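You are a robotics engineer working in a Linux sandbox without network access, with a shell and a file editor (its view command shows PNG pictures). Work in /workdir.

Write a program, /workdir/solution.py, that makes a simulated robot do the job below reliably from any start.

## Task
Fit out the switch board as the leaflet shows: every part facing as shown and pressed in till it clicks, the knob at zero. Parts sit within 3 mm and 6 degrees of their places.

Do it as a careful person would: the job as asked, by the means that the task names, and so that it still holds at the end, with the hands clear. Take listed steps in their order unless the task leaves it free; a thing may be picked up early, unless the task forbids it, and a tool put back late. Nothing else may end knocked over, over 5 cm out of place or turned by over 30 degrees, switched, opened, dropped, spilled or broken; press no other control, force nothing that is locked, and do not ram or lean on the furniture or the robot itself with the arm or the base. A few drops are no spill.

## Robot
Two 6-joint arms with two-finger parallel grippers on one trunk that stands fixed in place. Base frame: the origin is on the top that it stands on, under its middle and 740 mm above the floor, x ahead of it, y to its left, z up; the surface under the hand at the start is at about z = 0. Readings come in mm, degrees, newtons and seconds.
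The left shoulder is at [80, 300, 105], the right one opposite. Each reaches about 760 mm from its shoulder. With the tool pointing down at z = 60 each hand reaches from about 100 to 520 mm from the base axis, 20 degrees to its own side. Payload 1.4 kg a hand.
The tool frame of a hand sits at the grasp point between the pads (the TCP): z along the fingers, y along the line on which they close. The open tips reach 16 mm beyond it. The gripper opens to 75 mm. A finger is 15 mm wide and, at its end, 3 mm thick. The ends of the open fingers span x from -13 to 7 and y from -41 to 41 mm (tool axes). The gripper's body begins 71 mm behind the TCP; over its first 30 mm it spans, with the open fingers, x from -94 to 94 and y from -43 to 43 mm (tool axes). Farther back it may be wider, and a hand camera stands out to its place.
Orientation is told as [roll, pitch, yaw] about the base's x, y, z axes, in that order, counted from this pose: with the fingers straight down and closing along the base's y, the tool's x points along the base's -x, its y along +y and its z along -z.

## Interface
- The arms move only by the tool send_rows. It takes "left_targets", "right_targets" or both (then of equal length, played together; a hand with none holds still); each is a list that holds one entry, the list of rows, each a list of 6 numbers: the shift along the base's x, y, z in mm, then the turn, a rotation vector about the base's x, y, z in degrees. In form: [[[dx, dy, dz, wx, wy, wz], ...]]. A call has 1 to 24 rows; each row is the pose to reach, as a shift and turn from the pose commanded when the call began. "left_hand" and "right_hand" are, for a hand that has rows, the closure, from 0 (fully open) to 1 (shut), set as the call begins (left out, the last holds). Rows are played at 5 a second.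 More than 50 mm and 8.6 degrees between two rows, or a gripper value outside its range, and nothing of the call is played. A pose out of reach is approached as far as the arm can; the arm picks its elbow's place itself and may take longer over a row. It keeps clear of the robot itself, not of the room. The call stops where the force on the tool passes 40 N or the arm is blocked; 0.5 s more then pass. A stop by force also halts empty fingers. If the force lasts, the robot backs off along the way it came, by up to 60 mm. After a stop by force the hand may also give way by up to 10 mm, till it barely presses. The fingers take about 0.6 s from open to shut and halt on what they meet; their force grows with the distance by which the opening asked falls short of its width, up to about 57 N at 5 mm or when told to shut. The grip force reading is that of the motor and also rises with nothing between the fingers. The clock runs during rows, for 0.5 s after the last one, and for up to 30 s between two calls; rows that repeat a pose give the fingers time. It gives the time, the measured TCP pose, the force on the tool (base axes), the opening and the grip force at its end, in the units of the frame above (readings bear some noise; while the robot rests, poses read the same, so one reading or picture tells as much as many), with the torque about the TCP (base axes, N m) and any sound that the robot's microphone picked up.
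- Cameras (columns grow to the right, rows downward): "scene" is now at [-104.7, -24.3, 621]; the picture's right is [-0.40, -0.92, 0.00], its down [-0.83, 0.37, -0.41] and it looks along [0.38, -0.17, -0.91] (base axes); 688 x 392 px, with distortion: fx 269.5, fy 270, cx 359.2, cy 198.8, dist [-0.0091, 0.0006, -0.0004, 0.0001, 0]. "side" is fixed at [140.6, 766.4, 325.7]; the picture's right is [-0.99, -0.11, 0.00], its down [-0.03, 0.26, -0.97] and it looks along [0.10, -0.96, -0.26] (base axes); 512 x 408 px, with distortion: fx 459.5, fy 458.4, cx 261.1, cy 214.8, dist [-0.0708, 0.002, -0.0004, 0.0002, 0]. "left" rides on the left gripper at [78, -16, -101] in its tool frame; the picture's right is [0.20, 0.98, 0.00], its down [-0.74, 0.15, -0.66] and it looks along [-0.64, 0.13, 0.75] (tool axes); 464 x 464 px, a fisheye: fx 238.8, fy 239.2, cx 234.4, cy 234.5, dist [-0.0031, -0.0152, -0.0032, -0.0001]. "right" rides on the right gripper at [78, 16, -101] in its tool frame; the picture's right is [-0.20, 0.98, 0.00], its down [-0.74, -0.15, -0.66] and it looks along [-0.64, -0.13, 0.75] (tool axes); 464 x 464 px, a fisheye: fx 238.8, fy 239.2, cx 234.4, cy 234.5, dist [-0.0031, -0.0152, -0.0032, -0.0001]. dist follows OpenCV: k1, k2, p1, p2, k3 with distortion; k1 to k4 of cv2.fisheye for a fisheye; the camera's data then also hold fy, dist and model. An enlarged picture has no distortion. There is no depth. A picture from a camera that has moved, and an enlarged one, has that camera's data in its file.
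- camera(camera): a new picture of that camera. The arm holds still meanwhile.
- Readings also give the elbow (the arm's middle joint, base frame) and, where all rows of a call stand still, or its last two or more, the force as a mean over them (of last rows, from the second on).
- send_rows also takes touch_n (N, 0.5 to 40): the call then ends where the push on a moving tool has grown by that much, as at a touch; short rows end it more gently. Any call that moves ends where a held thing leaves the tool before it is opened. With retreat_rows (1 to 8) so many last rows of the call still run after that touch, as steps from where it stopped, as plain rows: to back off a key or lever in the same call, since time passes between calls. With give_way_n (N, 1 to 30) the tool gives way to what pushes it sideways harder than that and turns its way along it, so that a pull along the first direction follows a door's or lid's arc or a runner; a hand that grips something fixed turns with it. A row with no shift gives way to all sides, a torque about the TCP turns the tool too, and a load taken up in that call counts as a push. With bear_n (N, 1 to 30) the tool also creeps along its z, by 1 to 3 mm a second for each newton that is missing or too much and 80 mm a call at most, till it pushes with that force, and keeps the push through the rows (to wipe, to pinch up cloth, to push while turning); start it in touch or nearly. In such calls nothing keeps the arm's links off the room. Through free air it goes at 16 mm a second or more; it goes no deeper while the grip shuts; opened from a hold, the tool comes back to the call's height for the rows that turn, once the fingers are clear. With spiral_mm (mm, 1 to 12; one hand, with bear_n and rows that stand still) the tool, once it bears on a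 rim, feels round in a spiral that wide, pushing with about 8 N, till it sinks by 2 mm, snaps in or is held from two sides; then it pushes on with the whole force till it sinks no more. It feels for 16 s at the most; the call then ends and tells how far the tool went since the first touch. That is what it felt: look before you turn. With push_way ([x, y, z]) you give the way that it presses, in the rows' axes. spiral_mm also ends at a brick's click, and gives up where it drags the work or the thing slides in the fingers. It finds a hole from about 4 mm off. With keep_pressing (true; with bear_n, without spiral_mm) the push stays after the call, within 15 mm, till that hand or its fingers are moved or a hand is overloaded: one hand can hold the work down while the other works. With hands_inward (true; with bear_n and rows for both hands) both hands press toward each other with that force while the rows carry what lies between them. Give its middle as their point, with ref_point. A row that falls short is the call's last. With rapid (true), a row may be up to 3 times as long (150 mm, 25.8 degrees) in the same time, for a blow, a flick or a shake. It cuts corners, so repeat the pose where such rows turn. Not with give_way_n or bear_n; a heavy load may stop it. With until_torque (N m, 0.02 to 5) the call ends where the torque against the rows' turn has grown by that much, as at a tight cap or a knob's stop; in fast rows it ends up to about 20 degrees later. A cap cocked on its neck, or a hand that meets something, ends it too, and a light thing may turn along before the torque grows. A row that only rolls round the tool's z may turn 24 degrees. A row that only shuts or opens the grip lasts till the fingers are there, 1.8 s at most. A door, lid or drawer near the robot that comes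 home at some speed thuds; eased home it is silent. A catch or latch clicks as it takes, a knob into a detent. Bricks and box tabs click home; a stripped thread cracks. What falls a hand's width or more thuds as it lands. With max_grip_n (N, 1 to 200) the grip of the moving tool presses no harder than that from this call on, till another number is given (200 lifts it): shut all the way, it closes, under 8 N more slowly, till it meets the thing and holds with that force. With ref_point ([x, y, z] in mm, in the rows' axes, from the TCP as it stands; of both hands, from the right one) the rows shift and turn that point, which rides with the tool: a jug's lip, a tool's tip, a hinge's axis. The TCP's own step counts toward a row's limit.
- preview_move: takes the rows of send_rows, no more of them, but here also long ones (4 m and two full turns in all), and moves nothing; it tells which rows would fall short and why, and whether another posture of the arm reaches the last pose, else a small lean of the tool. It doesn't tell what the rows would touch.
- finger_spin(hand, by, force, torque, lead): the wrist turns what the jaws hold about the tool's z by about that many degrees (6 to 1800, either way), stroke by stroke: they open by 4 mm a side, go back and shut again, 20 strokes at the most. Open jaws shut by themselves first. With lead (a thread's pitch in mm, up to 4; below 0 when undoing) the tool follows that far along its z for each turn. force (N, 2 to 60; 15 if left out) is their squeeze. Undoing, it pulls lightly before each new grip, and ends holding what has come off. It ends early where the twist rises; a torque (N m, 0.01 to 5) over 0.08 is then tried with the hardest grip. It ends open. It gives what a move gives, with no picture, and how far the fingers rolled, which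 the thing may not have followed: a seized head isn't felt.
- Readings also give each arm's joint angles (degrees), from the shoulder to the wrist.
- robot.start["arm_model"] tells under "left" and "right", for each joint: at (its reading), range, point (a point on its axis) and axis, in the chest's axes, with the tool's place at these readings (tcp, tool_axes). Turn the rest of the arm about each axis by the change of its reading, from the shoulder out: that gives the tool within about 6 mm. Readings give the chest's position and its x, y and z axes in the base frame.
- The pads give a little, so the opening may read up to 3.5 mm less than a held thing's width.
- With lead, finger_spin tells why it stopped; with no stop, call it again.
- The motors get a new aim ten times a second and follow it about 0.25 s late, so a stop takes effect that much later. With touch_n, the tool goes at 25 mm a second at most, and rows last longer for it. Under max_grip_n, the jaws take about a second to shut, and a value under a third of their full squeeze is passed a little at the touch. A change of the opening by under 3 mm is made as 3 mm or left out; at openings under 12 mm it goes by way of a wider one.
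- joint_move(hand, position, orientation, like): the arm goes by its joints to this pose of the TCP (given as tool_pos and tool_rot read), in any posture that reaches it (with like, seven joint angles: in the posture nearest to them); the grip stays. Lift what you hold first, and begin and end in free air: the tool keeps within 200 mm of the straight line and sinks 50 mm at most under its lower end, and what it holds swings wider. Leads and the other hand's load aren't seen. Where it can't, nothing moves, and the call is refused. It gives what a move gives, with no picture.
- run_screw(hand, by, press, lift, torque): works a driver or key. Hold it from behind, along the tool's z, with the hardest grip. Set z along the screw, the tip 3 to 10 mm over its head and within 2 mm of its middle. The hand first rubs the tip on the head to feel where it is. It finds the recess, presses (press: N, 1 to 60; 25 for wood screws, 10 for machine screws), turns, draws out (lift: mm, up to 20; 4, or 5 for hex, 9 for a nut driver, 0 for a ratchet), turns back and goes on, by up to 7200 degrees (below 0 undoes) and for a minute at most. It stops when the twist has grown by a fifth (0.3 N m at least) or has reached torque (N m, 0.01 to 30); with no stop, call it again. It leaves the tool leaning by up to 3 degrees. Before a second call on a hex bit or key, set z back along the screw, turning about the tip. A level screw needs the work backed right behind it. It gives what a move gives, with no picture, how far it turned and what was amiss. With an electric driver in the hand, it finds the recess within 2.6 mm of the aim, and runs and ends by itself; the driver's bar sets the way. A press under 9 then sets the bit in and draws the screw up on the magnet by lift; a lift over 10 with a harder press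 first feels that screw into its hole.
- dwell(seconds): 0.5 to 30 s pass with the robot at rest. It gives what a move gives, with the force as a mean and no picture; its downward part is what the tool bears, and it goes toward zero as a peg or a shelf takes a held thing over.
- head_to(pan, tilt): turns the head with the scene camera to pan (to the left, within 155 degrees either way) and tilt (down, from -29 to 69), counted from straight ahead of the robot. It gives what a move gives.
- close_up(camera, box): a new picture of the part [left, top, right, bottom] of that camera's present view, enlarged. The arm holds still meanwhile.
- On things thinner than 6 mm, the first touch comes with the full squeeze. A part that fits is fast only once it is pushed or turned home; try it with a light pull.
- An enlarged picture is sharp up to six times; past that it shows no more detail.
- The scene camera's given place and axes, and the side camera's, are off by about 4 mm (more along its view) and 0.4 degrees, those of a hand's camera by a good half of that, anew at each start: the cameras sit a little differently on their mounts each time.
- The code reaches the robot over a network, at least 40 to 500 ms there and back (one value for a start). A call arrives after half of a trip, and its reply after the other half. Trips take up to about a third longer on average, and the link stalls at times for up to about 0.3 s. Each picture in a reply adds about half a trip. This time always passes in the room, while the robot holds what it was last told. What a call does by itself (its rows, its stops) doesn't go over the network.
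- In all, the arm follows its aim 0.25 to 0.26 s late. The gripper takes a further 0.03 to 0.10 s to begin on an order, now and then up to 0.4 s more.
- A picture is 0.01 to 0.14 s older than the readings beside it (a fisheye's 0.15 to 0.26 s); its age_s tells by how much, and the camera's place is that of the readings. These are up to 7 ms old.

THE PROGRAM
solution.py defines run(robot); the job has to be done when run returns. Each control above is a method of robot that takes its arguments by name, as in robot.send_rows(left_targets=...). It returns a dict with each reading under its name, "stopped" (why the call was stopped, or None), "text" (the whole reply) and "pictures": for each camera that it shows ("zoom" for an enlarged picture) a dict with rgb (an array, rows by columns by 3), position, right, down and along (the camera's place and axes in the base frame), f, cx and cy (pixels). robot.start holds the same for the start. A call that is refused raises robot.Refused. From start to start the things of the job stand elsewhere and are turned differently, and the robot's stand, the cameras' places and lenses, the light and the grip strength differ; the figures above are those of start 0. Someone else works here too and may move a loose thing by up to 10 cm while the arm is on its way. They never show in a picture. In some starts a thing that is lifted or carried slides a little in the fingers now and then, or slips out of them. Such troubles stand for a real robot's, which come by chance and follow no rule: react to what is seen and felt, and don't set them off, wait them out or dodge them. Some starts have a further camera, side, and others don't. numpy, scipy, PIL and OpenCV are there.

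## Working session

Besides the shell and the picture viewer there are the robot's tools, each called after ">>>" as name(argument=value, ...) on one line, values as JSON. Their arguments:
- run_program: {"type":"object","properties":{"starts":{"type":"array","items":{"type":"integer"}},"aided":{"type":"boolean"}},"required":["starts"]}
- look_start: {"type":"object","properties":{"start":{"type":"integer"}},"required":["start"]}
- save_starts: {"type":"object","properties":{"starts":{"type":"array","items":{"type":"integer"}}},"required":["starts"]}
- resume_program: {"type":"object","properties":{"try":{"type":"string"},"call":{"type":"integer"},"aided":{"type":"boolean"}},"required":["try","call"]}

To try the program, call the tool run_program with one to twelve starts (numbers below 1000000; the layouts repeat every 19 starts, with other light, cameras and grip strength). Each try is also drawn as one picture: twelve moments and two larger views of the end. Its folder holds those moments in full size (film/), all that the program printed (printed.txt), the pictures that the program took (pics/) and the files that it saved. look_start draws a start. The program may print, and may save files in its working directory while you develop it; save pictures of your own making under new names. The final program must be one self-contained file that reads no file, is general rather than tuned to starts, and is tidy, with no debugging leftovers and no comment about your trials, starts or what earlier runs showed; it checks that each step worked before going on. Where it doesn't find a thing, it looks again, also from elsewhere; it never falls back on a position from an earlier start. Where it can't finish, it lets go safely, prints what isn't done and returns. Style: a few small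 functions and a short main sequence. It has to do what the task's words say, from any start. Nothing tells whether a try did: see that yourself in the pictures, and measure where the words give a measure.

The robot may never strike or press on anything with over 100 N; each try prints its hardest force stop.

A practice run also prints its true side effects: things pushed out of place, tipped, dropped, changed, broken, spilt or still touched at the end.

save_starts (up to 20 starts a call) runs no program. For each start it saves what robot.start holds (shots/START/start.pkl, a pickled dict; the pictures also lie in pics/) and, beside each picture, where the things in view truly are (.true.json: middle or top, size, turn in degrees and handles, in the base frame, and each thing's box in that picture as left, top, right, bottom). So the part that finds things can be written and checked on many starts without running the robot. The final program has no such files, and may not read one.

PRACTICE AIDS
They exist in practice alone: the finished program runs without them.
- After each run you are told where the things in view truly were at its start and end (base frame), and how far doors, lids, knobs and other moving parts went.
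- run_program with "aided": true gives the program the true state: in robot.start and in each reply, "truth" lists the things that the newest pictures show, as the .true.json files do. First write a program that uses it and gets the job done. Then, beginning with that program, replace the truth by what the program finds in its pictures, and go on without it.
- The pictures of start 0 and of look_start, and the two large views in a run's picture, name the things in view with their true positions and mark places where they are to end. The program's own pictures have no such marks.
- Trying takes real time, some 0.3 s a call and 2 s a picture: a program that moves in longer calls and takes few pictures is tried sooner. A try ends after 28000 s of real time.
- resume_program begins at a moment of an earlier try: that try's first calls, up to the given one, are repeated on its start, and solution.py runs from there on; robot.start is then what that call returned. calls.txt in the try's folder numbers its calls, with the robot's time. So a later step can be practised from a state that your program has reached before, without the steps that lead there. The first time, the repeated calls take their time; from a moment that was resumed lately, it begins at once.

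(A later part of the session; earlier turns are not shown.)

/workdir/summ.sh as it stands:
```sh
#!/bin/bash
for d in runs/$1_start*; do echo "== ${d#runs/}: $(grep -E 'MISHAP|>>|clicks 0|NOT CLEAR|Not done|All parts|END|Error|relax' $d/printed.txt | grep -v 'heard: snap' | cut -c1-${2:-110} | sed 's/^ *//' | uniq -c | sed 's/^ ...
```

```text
                                                                                                                                                                                                                                                                                                                                                                                                                                                                                                                                                                                                                                                                                                                                                                                                                                                                                                                                                                                                                                                                                                                                                                                                                                                                                                                                                                                                                                                                                                                                                                                                                                                                                                                                                                                                                                                                                                                                                                                                                                                                                                                                    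                                                                                                                                                                                                                                                                                                                                                                                                                                                              .

start 335: the program ran to its end; ended at 1521 s after 778 calls; force stops 0; side effects: none; picture: runs/030_start335/film.png
truly, at the start (base frame, mm): surface box middle [369.0, -48.0, 19.0], turned -103.0 degrees; switch module middle [449.0, 334.0, 23.0], turned -91.0 degrees; switch module middle [448.0, 290.0, 23.0], turned -91.0 degrees; switch module middle [448.0, 246.0, 23.0], turned -91.0 degrees; switch module middle [447.0, 202.0, 23.0], turned -91.0 degrees; switch module middle [447.0, 158.0, 23.0], turned -91.0 degrees; fan regulator module middle [367.0, 203.0, 26.0], turned -91.0 degrees; socket module middle [369.0, 327.0, 21.0], turned -91.0 degrees; fuse module middle [288.0, 294.0, 21.0], turned -91.0 degrees; pilot lamp module middle [289.0, 338.0, 22.0], turned -91.0 degrees; geyser switch module middle [368.0, 265.0, 23.0], turned -91.0 degrees; cover plate middle [320.0, -321.0, 28.0], turned -96.0 degrees; regulator knob middle [438.0, -333.0, 13.0], turned -96.0 degrees; fuse carrier middle [288.0, 248.0, 21.0], turned -91.0 degrees; night lamp middle [287.0, 178.0, 32.0], turned -91.0 degrees; module tray middle [368.0, 247.0, 11.0], turned -91.0 degrees
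truly, at the end (base frame, mm): surface box middle [368.0, -47.0, 19.0], turned -103.0 degrees; switch module middle [322.0, -94.0, 33.0], turned -103.0 degrees; switch module middle [399.0, -66.0, 33.0], turned -103.0 degrees; switch module middle [404.0, -44.0, 33.0], turned -103.0 degrees; switch module middle [409.0, -22.0, 33.0], turned -103.0 degrees; switch module middle [415.0, 0.0, 33.0], turned -103.0 degrees; fan regulator module middle [391.0, -99.0, 36.0], turned -103.0 degrees; socket module middle [330.0, -61.0, 31.0], turned -104.0 degrees; fuse module middle [348.0, 16.0, 31.0], turned -104.0 degrees; pilot lamp module middle [343.0, -6.0, 32.0], turned -104.0 degrees; geyser switch module middle [338.0, -28.0, 33.0], turned -103.0 degrees; cover plate middle [368.0, -47.0, 42.0], turned -104.0 degrees; regulator knob middle [391.0, -99.0, 56.0], turned -103.0 degrees; fuse carrier middle [349.0, 16.0, 48.0], turned -104.0 degrees; night lamp middle [330.0, -61.0, 58.0], turned -103.0 degrees; cover plate tray middle [340.0, -323.0, 12.0], turned -96.0 degrees
                                                                                                                                                                                                                                                                                                                                                                                                                                                                                                                                                                                                                                                                                                                                                                                                                                                                                                                                                                                                                                                                                                                                                                                                                                                                                                                                                      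                                                                                                                                                                                                                                                                                                                                                                                                                                                                                                                                                                                                                                                                                                                                                                                                                                                                                                                                                                                                                                                                                                                                                                                                                                            .

start 337: the program ran to its end; ended at 930 s after 583 calls; force stops 0; side effects: none; picture: runs/030_start337/film.png
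truly, at the start (base frame, mm): surface box middle [358.0, -37.0, 19.0], turned -94.0 degrees; switch module middle [440.0, 333.0, 23.0], turned -90.0 degrees; switch module middle [440.0, 289.0, 23.0], turned -90.0 degrees; switch module middle [440.0, 245.0, 23.0], turned -90.0 degrees; switch module middle [440.0, 201.0, 23.0], turned -90.0 degrees; switch module middle [440.0, 157.0, 23.0], turned -90.0 degrees; fan regulator module middle [360.0, 201.0, 26.0], turned -90.0 degrees; socket module middle [360.0, 325.0, 21.0], turned -90.0 degrees; fuse module middle [280.0, 291.0, 21.0], turned -90.0 degrees; pilot lamp module middle [280.0, 335.0, 22.0], turned -90.0 degrees; geyser switch module middle [360.0, 263.0, 23.0], turned -90.0 degrees; cover plate middle [323.0, -318.0, 28.0], turned -78.0 degrees; regulator knob middle [439.0, -294.0, 13.0], turned -78.0 degrees; fuse carrier middle [280.0, 245.0, 21.0], turned -90.0 degrees; night lamp middle [280.0, 175.0, 32.0], turned -90.0 degrees; module tray middle [360.0, 245.0, 11.0], turned -90.0 degrees
truly, at the end (base frame, mm): surface box middle [357.0, -37.0, 19.0], turned -94.0 degrees; switch module middle [319.0, -91.0, 33.0], turned -94.0 degrees; switch module middle [390.0, -51.0, 33.0], turned -94.0 degrees; switch module middle [392.0, -29.0, 33.0], turned -94.0 degrees; switch module middle [393.0, -6.0, 33.0], turned -94.0 degrees; switch module middle [395.0, 16.0, 33.0], turned -94.0 degrees; fan regulator module middle [387.0, -85.0, 36.0], turned -95.0 degrees; socket module middle [321.0, -57.0, 31.0], turned -95.0 degrees; fuse module middle [327.0, 21.0, 31.0], turned -94.0 degrees; pilot lamp module middle [326.0, -1.0, 32.0], turned -94.0 degrees; geyser switch module middle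 [324.0, -24.0, 33.0], turned -94.0 degrees; cover plate middle [357.0, -37.0, 42.0], turned -94.0 degrees; regulator knob middle [387.0, -85.0, 56.0], turned -94.0 degrees; fuse carrier middle [327.0, 21.0, 48.0], turned -94.0 degrees; night lamp middle [321.0, -57.0, 58.0], turned -94.0 degrees; cover plate tray middle [343.0, -314.0, 12.0], turned -78.0 degrees
                                                                                                                                                                                                                                                                                                                                                                                                                                                                                                                                                                                                                                                                                                                                                                                                                                                                                                                                                                                                                                                                                                                                                                                                                                                                                                                                                                                                                                                                                                                                                                                                                                                                                                                                                                                                                                                                                                                                                                                                                                                                                                                 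                                                                                                                                                                                                                                                                                                                                                                                                                                                                                 .

start 338: the program ran to its end; ended at 885 s after 625 calls; force stops 0; side effects: none; picture: runs/030_start338/film.png
truly, at the start (base frame, mm): surface box middle [349.0, 24.0, 19.0], turned -93.0 degrees; switch module middle [440.0, 383.0, 23.0], turned -90.0 degrees; switch module middle [440.0, 339.0, 23.0], turned -90.0 degrees; switch module middle [440.0, 295.0, 23.0], turned -90.0 degrees; switch module middle [440.0, 251.0, 23.0], turned -90.0 degrees; switch module middle [440.0, 207.0, 23.0], turned -90.0 degrees; fan regulator module middle [360.0, 251.0, 26.0], turned -90.0 degrees; socket module middle [360.0, 375.0, 21.0], turned -90.0 degrees; fuse module middle [280.0, 341.0, 21.0], turned -90.0 degrees; pilot lamp module middle [280.0, 385.0, 22.0], turned -90.0 degrees; geyser switch module middle [360.0, 313.0, 23.0], turned -90.0 degrees; cover plate middle [325.0, -275.0, 28.0], turned -122.0 degrees; regulator knob middle [425.0, -337.0, 13.0], turned -122.0 degrees; fuse carrier middle [280.0, 295.0, 21.0], turned -90.0 degrees; night lamp middle [280.0, 225.0, 32.0], turned -90.0 degrees; module tray middle [360.0, 295.0, 11.0], turned -90.0 degrees
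truly, at the end (base frame, mm): surface box middle [348.0, 24.0, 19.0], turned -93.0 degrees; switch module middle [311.0, -31.0, 33.0], turned -93.0 degrees; switch module middle [381.0, 11.0, 33.0], turned -93.0 degrees; switch module middle [382.0, 33.0, 33.0], turned -93.0 degrees; switch module middle [383.0, 56.0, 33.0], turned -93.0 degrees; switch module middle [385.0, 78.0, 33.0], turned -93.0 degrees; fan regulator module middle [379.0, -23.0, 36.0], turned -93.0 degrees; socket module middle [313.0, 3.0, 31.0], turned -93.0 degrees; fuse module middle [317.0, 82.0, 31.0], turned -93.0 degrees; pilot lamp module middle [315.0, 59.0, 32.0], turned -93.0 degrees; geyser switch module middle [314.0, 37.0, 33.0], turned -93.0 degrees; cover plate middle [348.0, 24.0, 42.0], turned -93.0 degrees; regulator knob middle [379.0, -23.0, 56.0], turned -92.0 degrees; fuse carrier middle [317.0, 82.0, 48.0], turned -93.0 degrees; night lamp middle [313.0, 3.0, 58.0], turned -93.0 degrees; cover plate tray middle [341.0, -285.0, 12.0], turned -122.0 degrees
                                                                                                                                                                                                                                                                                                                                                                                                                                                                                                                                                                                                                                                                                                                                                                                                                                                                                                                                                                                                                                                                                                                                                                                                                                                                                                                                                                             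                                                                                                                                                                                                                                                                                                                                                                                                                                                                                                                                                                                                                                                                                                                                                                                                                                                                                                                                                                                                                                                                                                                                                                                                                     .

start 339: the program ran to its end; ended at 1026 s after 699 calls; force stops 0; side effects: none; picture: runs/030_start339/film.png
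truly, at the start (base frame, mm): surface box middle [342.0, -72.0, 19.0], turned -91.0 degrees; switch module middle [440.0, 283.0, 23.0], turned -90.0 degrees; switch module middle [440.0, 239.0, 23.0], turned -90.0 degrees; switch module middle [440.0, 195.0, 23.0], turned -90.0 degrees; switch module middle [440.0, 151.0, 23.0], turned -90.0 degrees; switch module middle [440.0, 107.0, 23.0], turned -90.0 degrees; fan regulator module middle [360.0, 151.0, 26.0], turned -90.0 degrees; socket module middle [360.0, 275.0, 21.0], turned -90.0 degrees; fuse module middle [280.0, 241.0, 21.0], turned -90.0 degrees; pilot lamp module middle [280.0, 285.0, 22.0], turned -90.0 degrees; geyser switch module middle [360.0, 213.0, 23.0], turned -90.0 degrees; cover plate middle [351.0, -340.0, 28.0], turned -85.0 degrees; regulator knob middle [469.0, -329.0, 13.0], turned -85.0 degrees; fuse carrier middle [280.0, 195.0, 21.0], turned -90.0 degrees; night lamp middle [280.0, 125.0, 32.0], turned -90.0 degrees; cover plate tray middle [371.0, -338.0, 12.0], turned -85.0 degrees
truly, at the end (base frame, mm): surface box middle [343.0, -71.0, 19.0], turned -91.0 degrees; switch module middle [308.0, -127.0, 33.0], turned -91.0 degrees; switch module middle [376.0, -83.0, 33.0], turned -91.0 degrees; switch module middle [377.0, -61.0, 33.0], turned -91.0 degrees; switch module middle [377.0, -38.0, 33.0], turned -91.0 degrees; switch module middle [378.0, -16.0, 33.0], turned -91.0 degrees; fan regulator module middle [376.0, -117.0, 36.0], turned -92.0 degrees; socket module middle [308.0, -93.0, 31.0], turned -91.0 degrees; fuse module middle [310.0, -15.0, 31.0], turned -92.0 degrees; pilot lamp module middle [309.0, -37.0, 32.0], turned -91.0 degrees; geyser switch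 module middle [309.0, -60.0, 33.0], turned -91.0 degrees; cover plate middle [343.0, -71.0, 42.0], turned -91.0 degrees; regulator knob middle [376.0, -117.0, 56.0], turned -90.0 degrees; fuse carrier middle [310.0, -15.0, 48.0], turned -91.0 degrees; night lamp middle [308.0, -93.0, 58.0], turned -92.0 degrees; cover plate tray middle [371.0, -338.0, 12.0], turned -85.0 degrees
                                                                                                                                                                                                                                                                                                                                                                                                                                                                                                                                                                                                                                                                                                                                                                                                                                                                                                                                                                                                                                                                                                                                                                                                                                                                                                                                                                                                                                                                                                                                                                                                                                                                                                                                                                                                                                                                                                                                                                                                                                                                                                 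                                                                                                                                                                                                                                                                                                                                                                                                                                                                                                 .

start 340: the program ran to its end; ended at 1363 s after 755 calls; force stops 0; side effects: none; picture: runs/030_start340/film.png
truly, at the start (base frame, mm): surface box middle [360.0, -122.0, 19.0], turned -90.0 degrees; switch module middle [440.0, 233.0, 23.0], turned -90.0 degrees; switch module middle [440.0, 189.0, 23.0], turned -90.0 degrees; switch module middle [440.0, 145.0, 23.0], turned -90.0 degrees; switch module middle [440.0, 101.0, 23.0], turned -90.0 degrees; switch module middle [440.0, 57.0, 23.0], turned -90.0 degrees; fan regulator module middle [360.0, 101.0, 26.0], turned -90.0 degrees; socket module middle [360.0, 225.0, 21.0], turned -90.0 degrees; fuse module middle [280.0, 191.0, 21.0], turned -90.0 degrees; pilot lamp module middle [280.0, 235.0, 22.0], turned -90.0 degrees; geyser switch module middle [360.0, 163.0, 23.0], turned -90.0 degrees; cover plate middle [338.0, -424.0, 28.0], turned -97.0 degrees; regulator knob middle [455.0, -437.0, 13.0], turned -97.0 degrees; fuse carrier middle [280.0, 145.0, 21.0], turned -90.0 degrees; night lamp middle [280.0, 75.0, 32.0], turned -90.0 degrees; cover plate tray middle [358.0, -426.0, 12.0], turned -97.0 degrees
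truly, at the end (base frame, mm): surface box middle [362.0, -121.0, 19.0], turned -90.0 degrees; switch module middle [328.0, -178.0, 33.0], turned -89.0 degrees; switch module middle [396.0, -132.0, 33.0], turned -90.0 degrees; switch module middle [396.0, -110.0, 33.0], turned -90.0 degrees; switch module middle [396.0, -87.0, 33.0], turned -90.0 degrees; switch module middle [395.0, -65.0, 33.0], turned -90.0 degrees; fan regulator module middle [396.0, -166.0, 36.0], turned -90.0 degrees; socket module middle [328.0, -144.0, 31.0], turned -89.0 degrees; fuse module middle [327.0, -65.0, 31.0], turned -90.0 degrees; pilot lamp module middle [328.0, -88.0, 32.0], turned -90.0 degrees; geyser switch module middle [328.0, -110.0, 33.0], turned -90.0 degrees; cover plate middle [362.0, -121.0, 42.0], turned -89.0 degrees; regulator knob middle [396.0, -166.0, 56.0], turned -89.0 degrees; fuse carrier middle [328.0, -65.0, 48.0], turned -90.0 degrees; night lamp middle [328.0, -144.0, 58.0], turned -90.0 degrees; cover plate tray middle [358.0, -426.0, 12.0], turned -97.0 degrees
                                                                                                                                                                                                                                                                                                                                                                                                                                                                                                                                                                                                                                                                                                                                                                                                                                                                                                                                                                                                                                                                                                                                                                                                                                                                                                                                                      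                                                                                                                                                                                                                                                                                                                                                                                                                                                                                                                                                                                                                                                                                                                                                                                                                                                                                                                                                                                                                                                                                                                                                                                                                                            .
```

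```bash
cd /workdir && ./summ.sh 030 | tail -80; ls runs | tail -20; wc -l src/*.py
```

```text
== 030_start324: All parts have clicked home.|END 884.4|
== 030_start325: 3 NOT CLEAR left|MISHAP 243.5 the switch isn't where it was|6 NOT CLEAR left|All parts have clicked home.|END 1184.0|
== 030_start327: NOT CLEAR left|All parts have clicked home.|END 945.4|
== 030_start328: All parts have clicked home.|END 1145.3|
== 030_start329: All parts have clicked home.|END 1185.2|
== 030_start331: All parts have clicked home.|END 876.2|
== 030_start333: >> 509.2 stopped in row 9 (left hand): the held thing left the tool; the commanded pose is now the measured|relax [-1.6  0.6 -0.2]|MISHAP 510.1 the socket slipped out of the fingers|MISHAP 818.0 not found: socket|MISHAP 1115.9 not found: socket|MISHAP 1388.3 not found: socket|MISHAP 1683.3 not found: socket|MISHAP 1983.0 not found: socket|MISHAP 2273.2 not found: socket|MISHAP 2552.8 not found: socket|MISHAP 2552.8 too many setbacks|Not done: socket, regulator, geyser, pilot, fuse, cover, carrier, knob, lamp|
== 030_start335: MISHAP 274.6 the switch isn't where it was|All parts have clicked home.|END 1521.2|
== 030_start337: All parts have clicked home.|END 929.7|
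== 030_start338: All parts have clicked home.|END 884.5|
== 030_start339: All parts have clicked home.|END 1026.1|
== 030_start340: All parts have clicked home.|END 1363.2|
029_start306
029_start307
029_start310
029_start311
029_start314
029_start317
029_start321
029_start322
030_start324
030_start325
030_start327
030_start328
030_start329
030_start331
030_start333
030_start335
030_start337
030_start338
030_start339
030_start340
   71 src/10_geom.py
  205 src/20_models.py
  195 src/30_fit.py
  120 src/35_find.py
   49 src/40_kin.py
  215 src/50_hand.py
   70 src/60_job.py
  380 src/70_flow.py
 1305 total
```

```bash
cd /workdir && cat src/70_flow.py
```

```text
# ---------------------------------------------------------------- the job

# A part is taken at the height grip. Its foot is lined up at the height hover in the board, begins to go in at mouth, is led to
# entry, is in once it is below deep, and is home at seat. It is pressed on its top by the fingers, spread by that much; plugs are
# first pressed while the fingers hold them.
Handling = namedtuple("Handling", "grip hover mouth entry deep seat top spread")
MODULE = Handling(28.6, 55, 38, 25, 35.5, 14, 36, 0)
HANDLING = dict(
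    switch=MODULE, geyser=MODULE, pilot=MODULE, socket=MODULE._replace(top=33),
    fuse=MODULE._replace(top=33, spread=22), regulator=MODULE._replace(top=33, spread=26),
    cover=Handling(11.2, 61, 47, 41.5, 46, 38, 8, 0),
    carrier=Handling(24.5, 54, 47, 36, 44.8, 33, 30, 0),
    knob=Handling(12, 63, 57, 48, 55.2, 47.5, 17, 0),
    lamp=Handling(27, 54, 47, 36, 44.8, 33, 50, 12))
PLUGS = ("carrier", "knob", "lamp")
LEAFLET = [("switch", -2.5, 1), ("switch", -1.5, 1), ("switch", -0.5, 1), ("switch", 0.5, 1), ("switch", 2.5, -1),
           ("socket", 1, -1), ("regulator", 2, 1), ("geyser", -0.5, -1), ("pilot", -1.5, -1), ("fuse", -2.5, -1),
           ("cover", 0, 0), ("carrier", -2.5, -1), ("knob", 2, 1), ("lamp", 1, -1)]

HEAD_SLACK = np.array([2, 2, 10, 0.3, 0.3, 0.1])

# The tool's lean and the least bend of the elbow with which a part may be taken.
EASY = [(14, 40), (8, 40), (20, 40), (2, 40), (-4, 40)]
ANYHOW = EASY + [(26, 40), (32, 40), (36, 40), (-14, 40), (20, 0), (26, 0), (32, 0), (-26, 0)]


def sideways(miss, part):
    """How far a small step takes the mating faces of a part sideways."""
    return np.hypot(norm(miss[:2]), np.radians(miss[5]) * (0.6 * part.shape.radius if part else 20))


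def thickness(kind, hold):
    """How thick a part is between the fingers; the cover is taken by its middle bar."""
    return 21.5 if kind == "cover" else 2 * SHAPES[kind].half_size[round(abs(hold[1, 1]))]


class Job:
    def __init__(self, robot):
        self.robot, self.hands = robot, [Hand(robot, "left"), Hand(robot, "right")]
        self.loose, self.things, self.box = [kind for kind, _, _ in LEAFLET], [], Thing("box", np.eye(4))
        self.on_board, self.setbacks = False, 0

    @property
    def holder(self):
        return next((hand for hand in self.hands if hand.held), None)

    def use(self, user):
        """Gives one hand, or none, the work space: any other is parked at its side."""
        for hand in self.hands:
            if hand is not user:
                hand.park()

    def enlarged(self, whole, spots):
        """Close views through the head's camera that show these places."""
        corner, done = np.array(whole.rgb.shape[1::-1]) - 1, []
        for spot in spots:
            if whole.holds(whole.project(spot)) and all(norm(spot - other) > 100 for other in done):
                done.append(spot)
                half = 0.18 * corner
                middle = np.clip(whole.project(spot), half, corner - half)
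                view = View(self.robot.close_up(camera="scene", box=[*(middle - half), *(middle + half)])["pictures"]["zoom"])
                view.T = whole.T @ inv(View(whole.data).T) @ view.T
                yield view

    def sightings(self, view, kinds, spare=10):
        found = []
        for kind, count in Counter(kinds).items():
            model = Thing(kind, shift(z=FEET.get(kind, 4)), self.box.own if kind == "box" else None)
            face = "board" if kind == "box" and "cover" not in self.loose else kind
            found += [(score, thing, view.T[:3, 3]) for score, thing in sightings(view, model, face, count + spare)]
        return found

    def overlook(self, hand, x, y):
        """A view from high above the table, which also tells how the hand's readings are off."""
        self.use(hand)
        hand.travel(pose((x, y, 170)) @ DOWN)
        return look(hand, self.things)

    def sweeps(self, wanted):
        """Rounds of sightings: from the head, of the likely places and then of all, and at last from each hand."""
        likely = [t.T[:3, 3] for t in self.things if t.kind != "tray" and not tray_under(t, self.things)]
        for pan in (0, 20, -20):
            self.use(None)
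            self.robot.head_to(pan=pan, tilt=55)
            whole = View(self.robot.camera(camera="scene")["pictures"]["scene"])
            big = self.sightings(whole, FURNISHINGS, 0)
            fit(whole, HEAD_SLACK, {t: LEVEL for t in select(big, FURNISHINGS)}, reaches=(4, 4, 3, 3, 2, 2, 1.5, 1.5))
            everywhere = [np.array([x, y + 8 * pan, 0]) for x in (200, 450) for y in (-260, 0, 260)]
            views = self.enlarged(whole, [t.T[:3, 3] for _, t, _ in big] + likely + (everywhere if pan else []))
            yield big + [found for view in views for found in self.sightings(view, wanted)]
        for hand, way in zip(self.hands, (1, -1)):
            for x, y in ((330, 380), (330, 130), (200, 60)):
                yield self.sightings(self.overlook(hand, x, y * way), wanted)

    def survey(self):
        """Finds the board, the trays and the parts that are still to be fitted."""
        held, seen = [hand.held for hand in self.hands if hand.held], []
        wanted = FURNISHINGS + self.loose[len(held):]
        for hand in self.hands:
            hand.sightings = []
        for found in self.sweeps(wanted):
            seen += found
            self.things = select(seen, wanted)
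            missing = Counter(wanted) - Counter(t.kind for t in self.things)
            if not missing:
                self.box = next(t for t in self.things if t.kind == "box")
                for _, thing, eye in seen:
                    if thing in self.things and thing.kind in HANDLING:
                        thing.T = upright(thing, self.things, yaw_of(self.box.T), eye)
                self.things += held
                for hand, way in zip(self.hands[::-1], (-1, 1)):
                    self.overlook(hand, 300, 130 * way)
                return
        raise Lost("not found: " + ", ".join(missing))

    def holds(self, kind, places, stances, across=False):
        """The hands, and the tool's poses on a part, that get it to all these places; the handiest come first."""
        turns = range(0, 360, 20 if kind in ROUND else 90 if across else 180)
        twist = (0, 45, -45)[self.setbacks % 3]
        hands = sorted(self.hands, key=lambda hand: hand.parked)[::-1 if self.setbacks % 2 else 1]
        for x, (tilt, bend), hand in product((14, -36, 36) if kind == "cover" else (0,), stances, hands):
            holds = [tool_at(shift(x, 0, HANDLING[kind].grip + 0.14 * (max(tilt, 0) - 14)), PAD, turn, tilt) for turn in turns]
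            holds = [hold for hold in holds if all(hand.reaches(T @ hold, bend) for T in places)]
            holds.sort(key=lambda hold: max(abs(hand.chain.inverse(T @ hold)[0][5] - twist) for T in places))
            for hold in holds[::2 if kind in ROUND else 1]:
                self.use(hand)
                if hand.stays_clear([T @ hold for T in places]):
                    yield hand, hold

    def grasps(self, part, places, stances, across=False):
        """The holds for which the fingers also find room beside the part."""
        return (choice for choice in self.holds(part.kind, [part.T, *places], stances, across) if self.opening(part, choice[1]))

    def opening(self, part, hold):
        """How wide the fingers may open beside a part's neighbours, if at all."""
        half = thickness(part.kind, hold) / 2
        for play in (9, 7, 5, 3.5)[min(self.setbacks // 2, 2):]:
            backs = carry(part.T @ hold, [(x, side * (half + play + 6), 5) for x in (-14, -4, 6) for side in (-1, 1)])
            if all(t.gap(backs) > 2 for t in self.things if t.kind in HANDLING and t is not part):
                return 2 * (half + play)
        return 2 * (half + play) if self.setbacks > 1 else None

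    def free_spots(self, part):
        """Places on the bare table in front of the robot, the roomiest first."""
        def room(xy):
            return min(60, norm(xy) - 90, *(t.gap([*xy, 0]) for t in self.things if t is not part))
        spots = [xy for xy in product(range(120, 330, 25), range(-280, 281, 35)) if room(xy) > 35]
        return [pose((*xy, 0), yaw_of(self.box.T)) for xy in sorted(spots, key=lambda xy: 0.1 * abs(xy[1]) - room(xy))]

    def miss(self, hand, goal, target):
        """Looks, and tells the step from the held part, or else the pads, to where they are to be."""
        look(hand, self.things, target)
        if target and target.match < 0.35:
            raise Lost(f"the {target.kind} isn't where it was")
        if hand.held:
            examine(hand, self.things)
        point = hand.grip if hand.held else shift(*PAD)
        return step_to(hand.T @ point, goal() @ point)

    def approach(self, hand, goal, target, width=None):
        """Takes the tool to above a pose and looks."""
        self.use(hand)
        hand.travel(goal(), width)
        self.miss(hand, goal, target)

    def align(self, hand, goal, target, tolerance):
        """Brings the tool to a pose that follows what the hand sees."""
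        for attempt in range(9):
            hand.settle(goal())
            miss = self.miss(hand, goal, target)
            if sideways(miss, hand.held) < tolerance * (1 + 0.08 * attempt) and norm(miss[3:]) < 2 * tolerance:
                return
        if sideways(miss, hand.held) > tolerance + 4:
            raise Lost(f"the {hand.side} hand doesn't come to its place")

    def descend(self, hand, goal, part):
        """Lowers the open fingers round a part, and makes up for what they are off."""
        lead = np.zeros(3)
        for _ in range(4):
            hand.move(shift(*lead) @ goal(), pace=6)
            miss = self.miss(hand, goal, part)
            if norm(miss[:2]) > 6 or miss[2] < -8:
                raise Mishap(f"the fingers don't get round the {part.kind}")
            if norm(miss[:2]) < 3.5 and abs(miss[2]) < 2:
                return
            lead += 0.5 * miss[:3]

    def pick(self, part, hand, hold):
        width, opening = thickness(part.kind, hold), self.opening(part, hold)
        above = shift(z=part.shape.height - HANDLING[part.kind].grip + 14)
        self.approach(hand, lambda: part.T @ hold, part, opening)
        self.align(hand, lambda: above @ part.T @ hold, part, (opening - width) / 9 + 0.2)
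        self.descend(hand, lambda: part.T @ hold, part)
        grip = squared(part.kind, inv(hand.T) @ part.T)
        hand.jaws(0)
        if abs(hand.width - width) > 4:
            hand.jaws(opening)
            raise Lost(f"the fingers missed the {part.kind}")
        hand.held, hand.grip, hand.grasped, self.on_board = part, grip, hand.width, False
        hand.rise()
        examine(hand, self.things)

    def let_go(self, hand):
        hand.held.T, hand.held = hand.T @ hand.grip, None
        hand.jaws(hand.width + 10)
        hand.move(shift(z=35) @ hand.T, pace=10)

    def set_down(self, hand, spot):
        part = hand.held
        self.approach(hand, lambda: spot @ inv(hand.grip), None)
        self.align(hand, lambda: shift(z=15) @ spot @ inv(hand.grip), None, 1.5 if part.kind in IN_HOLDERS else 4.0)
        hand.move(shift(z=-1.5) @ spot @ inv(hand.grip), pace=4)
        self.let_go(hand)
        part.T = pose((*part.T[:2, 3], spot[2, 3]), yaw_of(part.T))
        look(hand, self.things, part)

    def relay(self, part, goal):
        """Takes a part to where a hand that gets to its place can take it."""
        spots = [spot @ pose(yaw=turn) for turn in (0, 50, -50) for spot in self.free_spots(part)[:20]]
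        serves = lru_cache(None)(lambda i: any(self.holds(part.kind, [spots[i], goal], EASY)))
        for hand, hold in islice(chain(self.grasps(part, [], EASY), self.grasps(part, [], ANYHOW, across=True)), 8):
            for i, spot in enumerate(spots):
                if hand.reaches(spot @ hold, 40) and hand.stays_clear([spot @ hold]) and serves(i):
                    self.pick(part, hand, hold)
                    return self.set_down(hand, spot)

    def fetch(self, part, goal):
        """Takes a part in a hand that gets it to its place."""
        choice = next(self.grasps(part, [goal], EASY), None)
        if not choice and part.kind not in ("cover", *IN_HOLDERS):
            self.relay(part, goal)
        choice = choice or next(self.grasps(part, [goal], ANYHOW), None)
        if not choice:
            raise Lost(f"the {part.kind} is out of reach")
        self.pick(part, *choice)

    def insert(self, hand, seat):
        """Leads the held part into its place, lifting it for a new try where it misses."""
        part, handling, lead = hand.held, HANDLING[hand.held.kind], np.zeros(2)

        def tool(height):
            return self.box.T @ at_height(seat, height) @ inv(hand.grip)
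        self.approach(hand, lambda: tool(handling.hover), self.box)
        for attempt in range(9):
            self.align(hand, lambda: shift(*lead) @ tool(handling.hover), self.box, 1.1)
            hand.move(tool(handling.mouth + 4), pace=3)
            miss = self.miss(hand, lambda: tool(handling.mouth + 4), self.box)
            if sideways(miss, part) < 1.3 + 0.1 * attempt:
                hand.move(tool(handling.mouth + 1), tool(handling.entry), pace=3)
                miss = self.miss(hand, lambda: tool(handling.deep), self.box)
                if miss[2] > -0.2 * attempt:
                    return
            lead = np.clip(lead + 0.3 * miss[:2], -1, 1)
            hand.move(tool(handling.hover + 4), pace=8)
        raise Lost(f"the {part.kind} doesn't go in")

    def bear_down(self, hand, T, point):
        """Presses ever harder till the part clicks, or the fingers slide off."""
        for newtons in (10, 15, 20, 25):
            if self.clicks or not hand.push(T, point, newtons) or norm(step_to(hand.T, T)[:2]) > 12:
                break
        else:
            if not self.clicks:
                hand.send([hand.aim] * 10, bear_n=30, push_way=[0, 0, -1])
        hand.push(T, point, 0)

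    @property
    def clicks(self):
        return sum(hand.clicks for hand in self.hands)

    def over(self, kind, seat):
        """Takes a hand to above a part's place, unless it is there; returns it, and the tool's turn."""
        hand, hold = next(self.holds(kind, [self.box.T @ seat], ANYHOW), (None, None))
        if not hand:
            raise Lost(f"the place of the {kind} is out of reach")
        if norm(step_to(hand.T, shift(z=40) @ self.box.T @ seat @ hold) * LEVER) > 50:
            self.approach(hand, lambda: self.box.T @ seat @ hold, self.box)
        return hand, shift(*-hold[:3, 3]) @ hold

    def lies_in(self, hand, part, seat):
        """Finds how a part lies that was let go at its place, and tells whether it has sunk in."""
        rest, handling = [t for t in self.things if t is not part], HANDLING[part.kind]
        view = look(hand, rest)
        guesses = [part.placed(self.box.T @ at_height(seat, z)) for z in np.arange(handling.seat, handling.mouth + 4, 3)]
        for guess in guesses:
            fit(view, FIXED, {guess: np.array([1, 1, 2, 2, 2, 2])}, rest)
        best = max(guesses, key=lambda t: t.match)
        if best.match < 0.35:
            self.on_board = False
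            raise Lost(f"the {part.kind} isn't in its place")
        part.T = best.T
        off = inv(self.box.T @ seat) @ part.T
        return off[2, 3] + np.radians(lean_of(off)) * 0.6 * part.shape.radius < 7

    def put_in(self, part, seat):
        goal = self.box.T @ seat
        if self.holder and part.kind not in IN_HOLDERS:
            if self.setbacks % 4 == 3 or not self.holder.reaches(goal @ inv(self.holder.grip)):
                self.set_down(self.holder, part.T)
        if not self.holder:
            self.fetch(part, goal)
        hand = self.holder
        for each in self.hands:
            each.clicks = 0
        self.insert(hand, seat)
        if part.kind in PLUGS:
            self.bear_down(hand, self.box.T @ shift(z=1.5) @ seat @ inv(hand.grip), hand.grip[:3, 3])
        self.on_board = True
        self.let_go(hand)
        if not (self.clicks or part.kind in PLUGS or self.lies_in(hand, part, seat)):
            raise Mishap(f"the {part.kind} lies on top of its place")

    def place(self, kind, seat):
        """Puts a part into its place in the board."""
        parts = [self.holder.held] if self.holder else [t for t in self.things if t.kind == kind]
        part = min(parts, key=lambda t: (not self.opening(t, DOWN), norm(t.T[:2, 3] - self.box.T[:2, 3])))
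        if not (self.on_board and self.lies_in(self.over(kind, seat)[0], part, seat)):
            self.put_in(part, seat)
        self.things.remove(part)
        self.loose.remove(kind)
        self.box.own, self.on_board = self.box.shape.joined(part.shape, seat), False

    def press(self, kind, seat):
        """Presses a part that lies in its place, unless it has clicked."""
        if self.clicks:
            return
        handling, (hand, turned) = HANDLING[kind], self.over(kind, seat)

        def tool(height=0.0):
            return self.box.T @ seat @ shift(z=handling.top + 1.5 + height) @ turned @ shift(*-TIP)
        hand.jaws(handling.spread)
        self.align(hand, lambda: tool(SHAPES[kind].height - handling.top + 8), self.box, 2.5)
        hand.move(tool(-2), pace=4)
        self.bear_down(hand, tool(), TIP)
        hand.move(tool(35), pace=12)
        if not self.clicks:
            raise Mishap(f"the {kind} doesn't click")

    def persist(self, step, *arguments):
        """Does a step, and after a mishap tries it anew, looking for things again where they are lost."""
        lost = not self.things
        for setbacks in range(8):
            self.setbacks = setbacks
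            try:
                if lost:
                    self.survey()
                return step(*arguments)
            except (Mishap, self.robot.Refused) as mishap:
                print(mishap)
                lost = isinstance(mishap, Lost) and not self.on_board
                for hand in self.hands:
                    with suppress(Mishap):
                        hand.rise()
        raise Mishap("too many setbacks")

    def fit_part(self, kind, column, row):
        seat = shift(column * PITCH, row * ROW, HANDLING[kind].seat)
        self.persist(self.place, kind, seat)
        self.persist(self.press, kind, seat)

    def withdraw(self):
        """Puts back what is still held and takes the hands away."""
        with suppress(Mishap, self.robot.Refused):
            if self.holder:
                self.set_down(self.holder, self.holder.held.T)
        with suppress(Mishap, self.robot.Refused):
            self.use(None)


def run(robot):
    job = Job(robot)
    for done, step in enumerate(LEAFLET):
        try:
            job.fit_part(*step)
        except Mishap:
            print("Not done:", ", ".join(kind for kind, _, _ in LEAFLET[done:]))
            break
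    else:
        print("All parts have clicked home.")
    job.withdraw()
```

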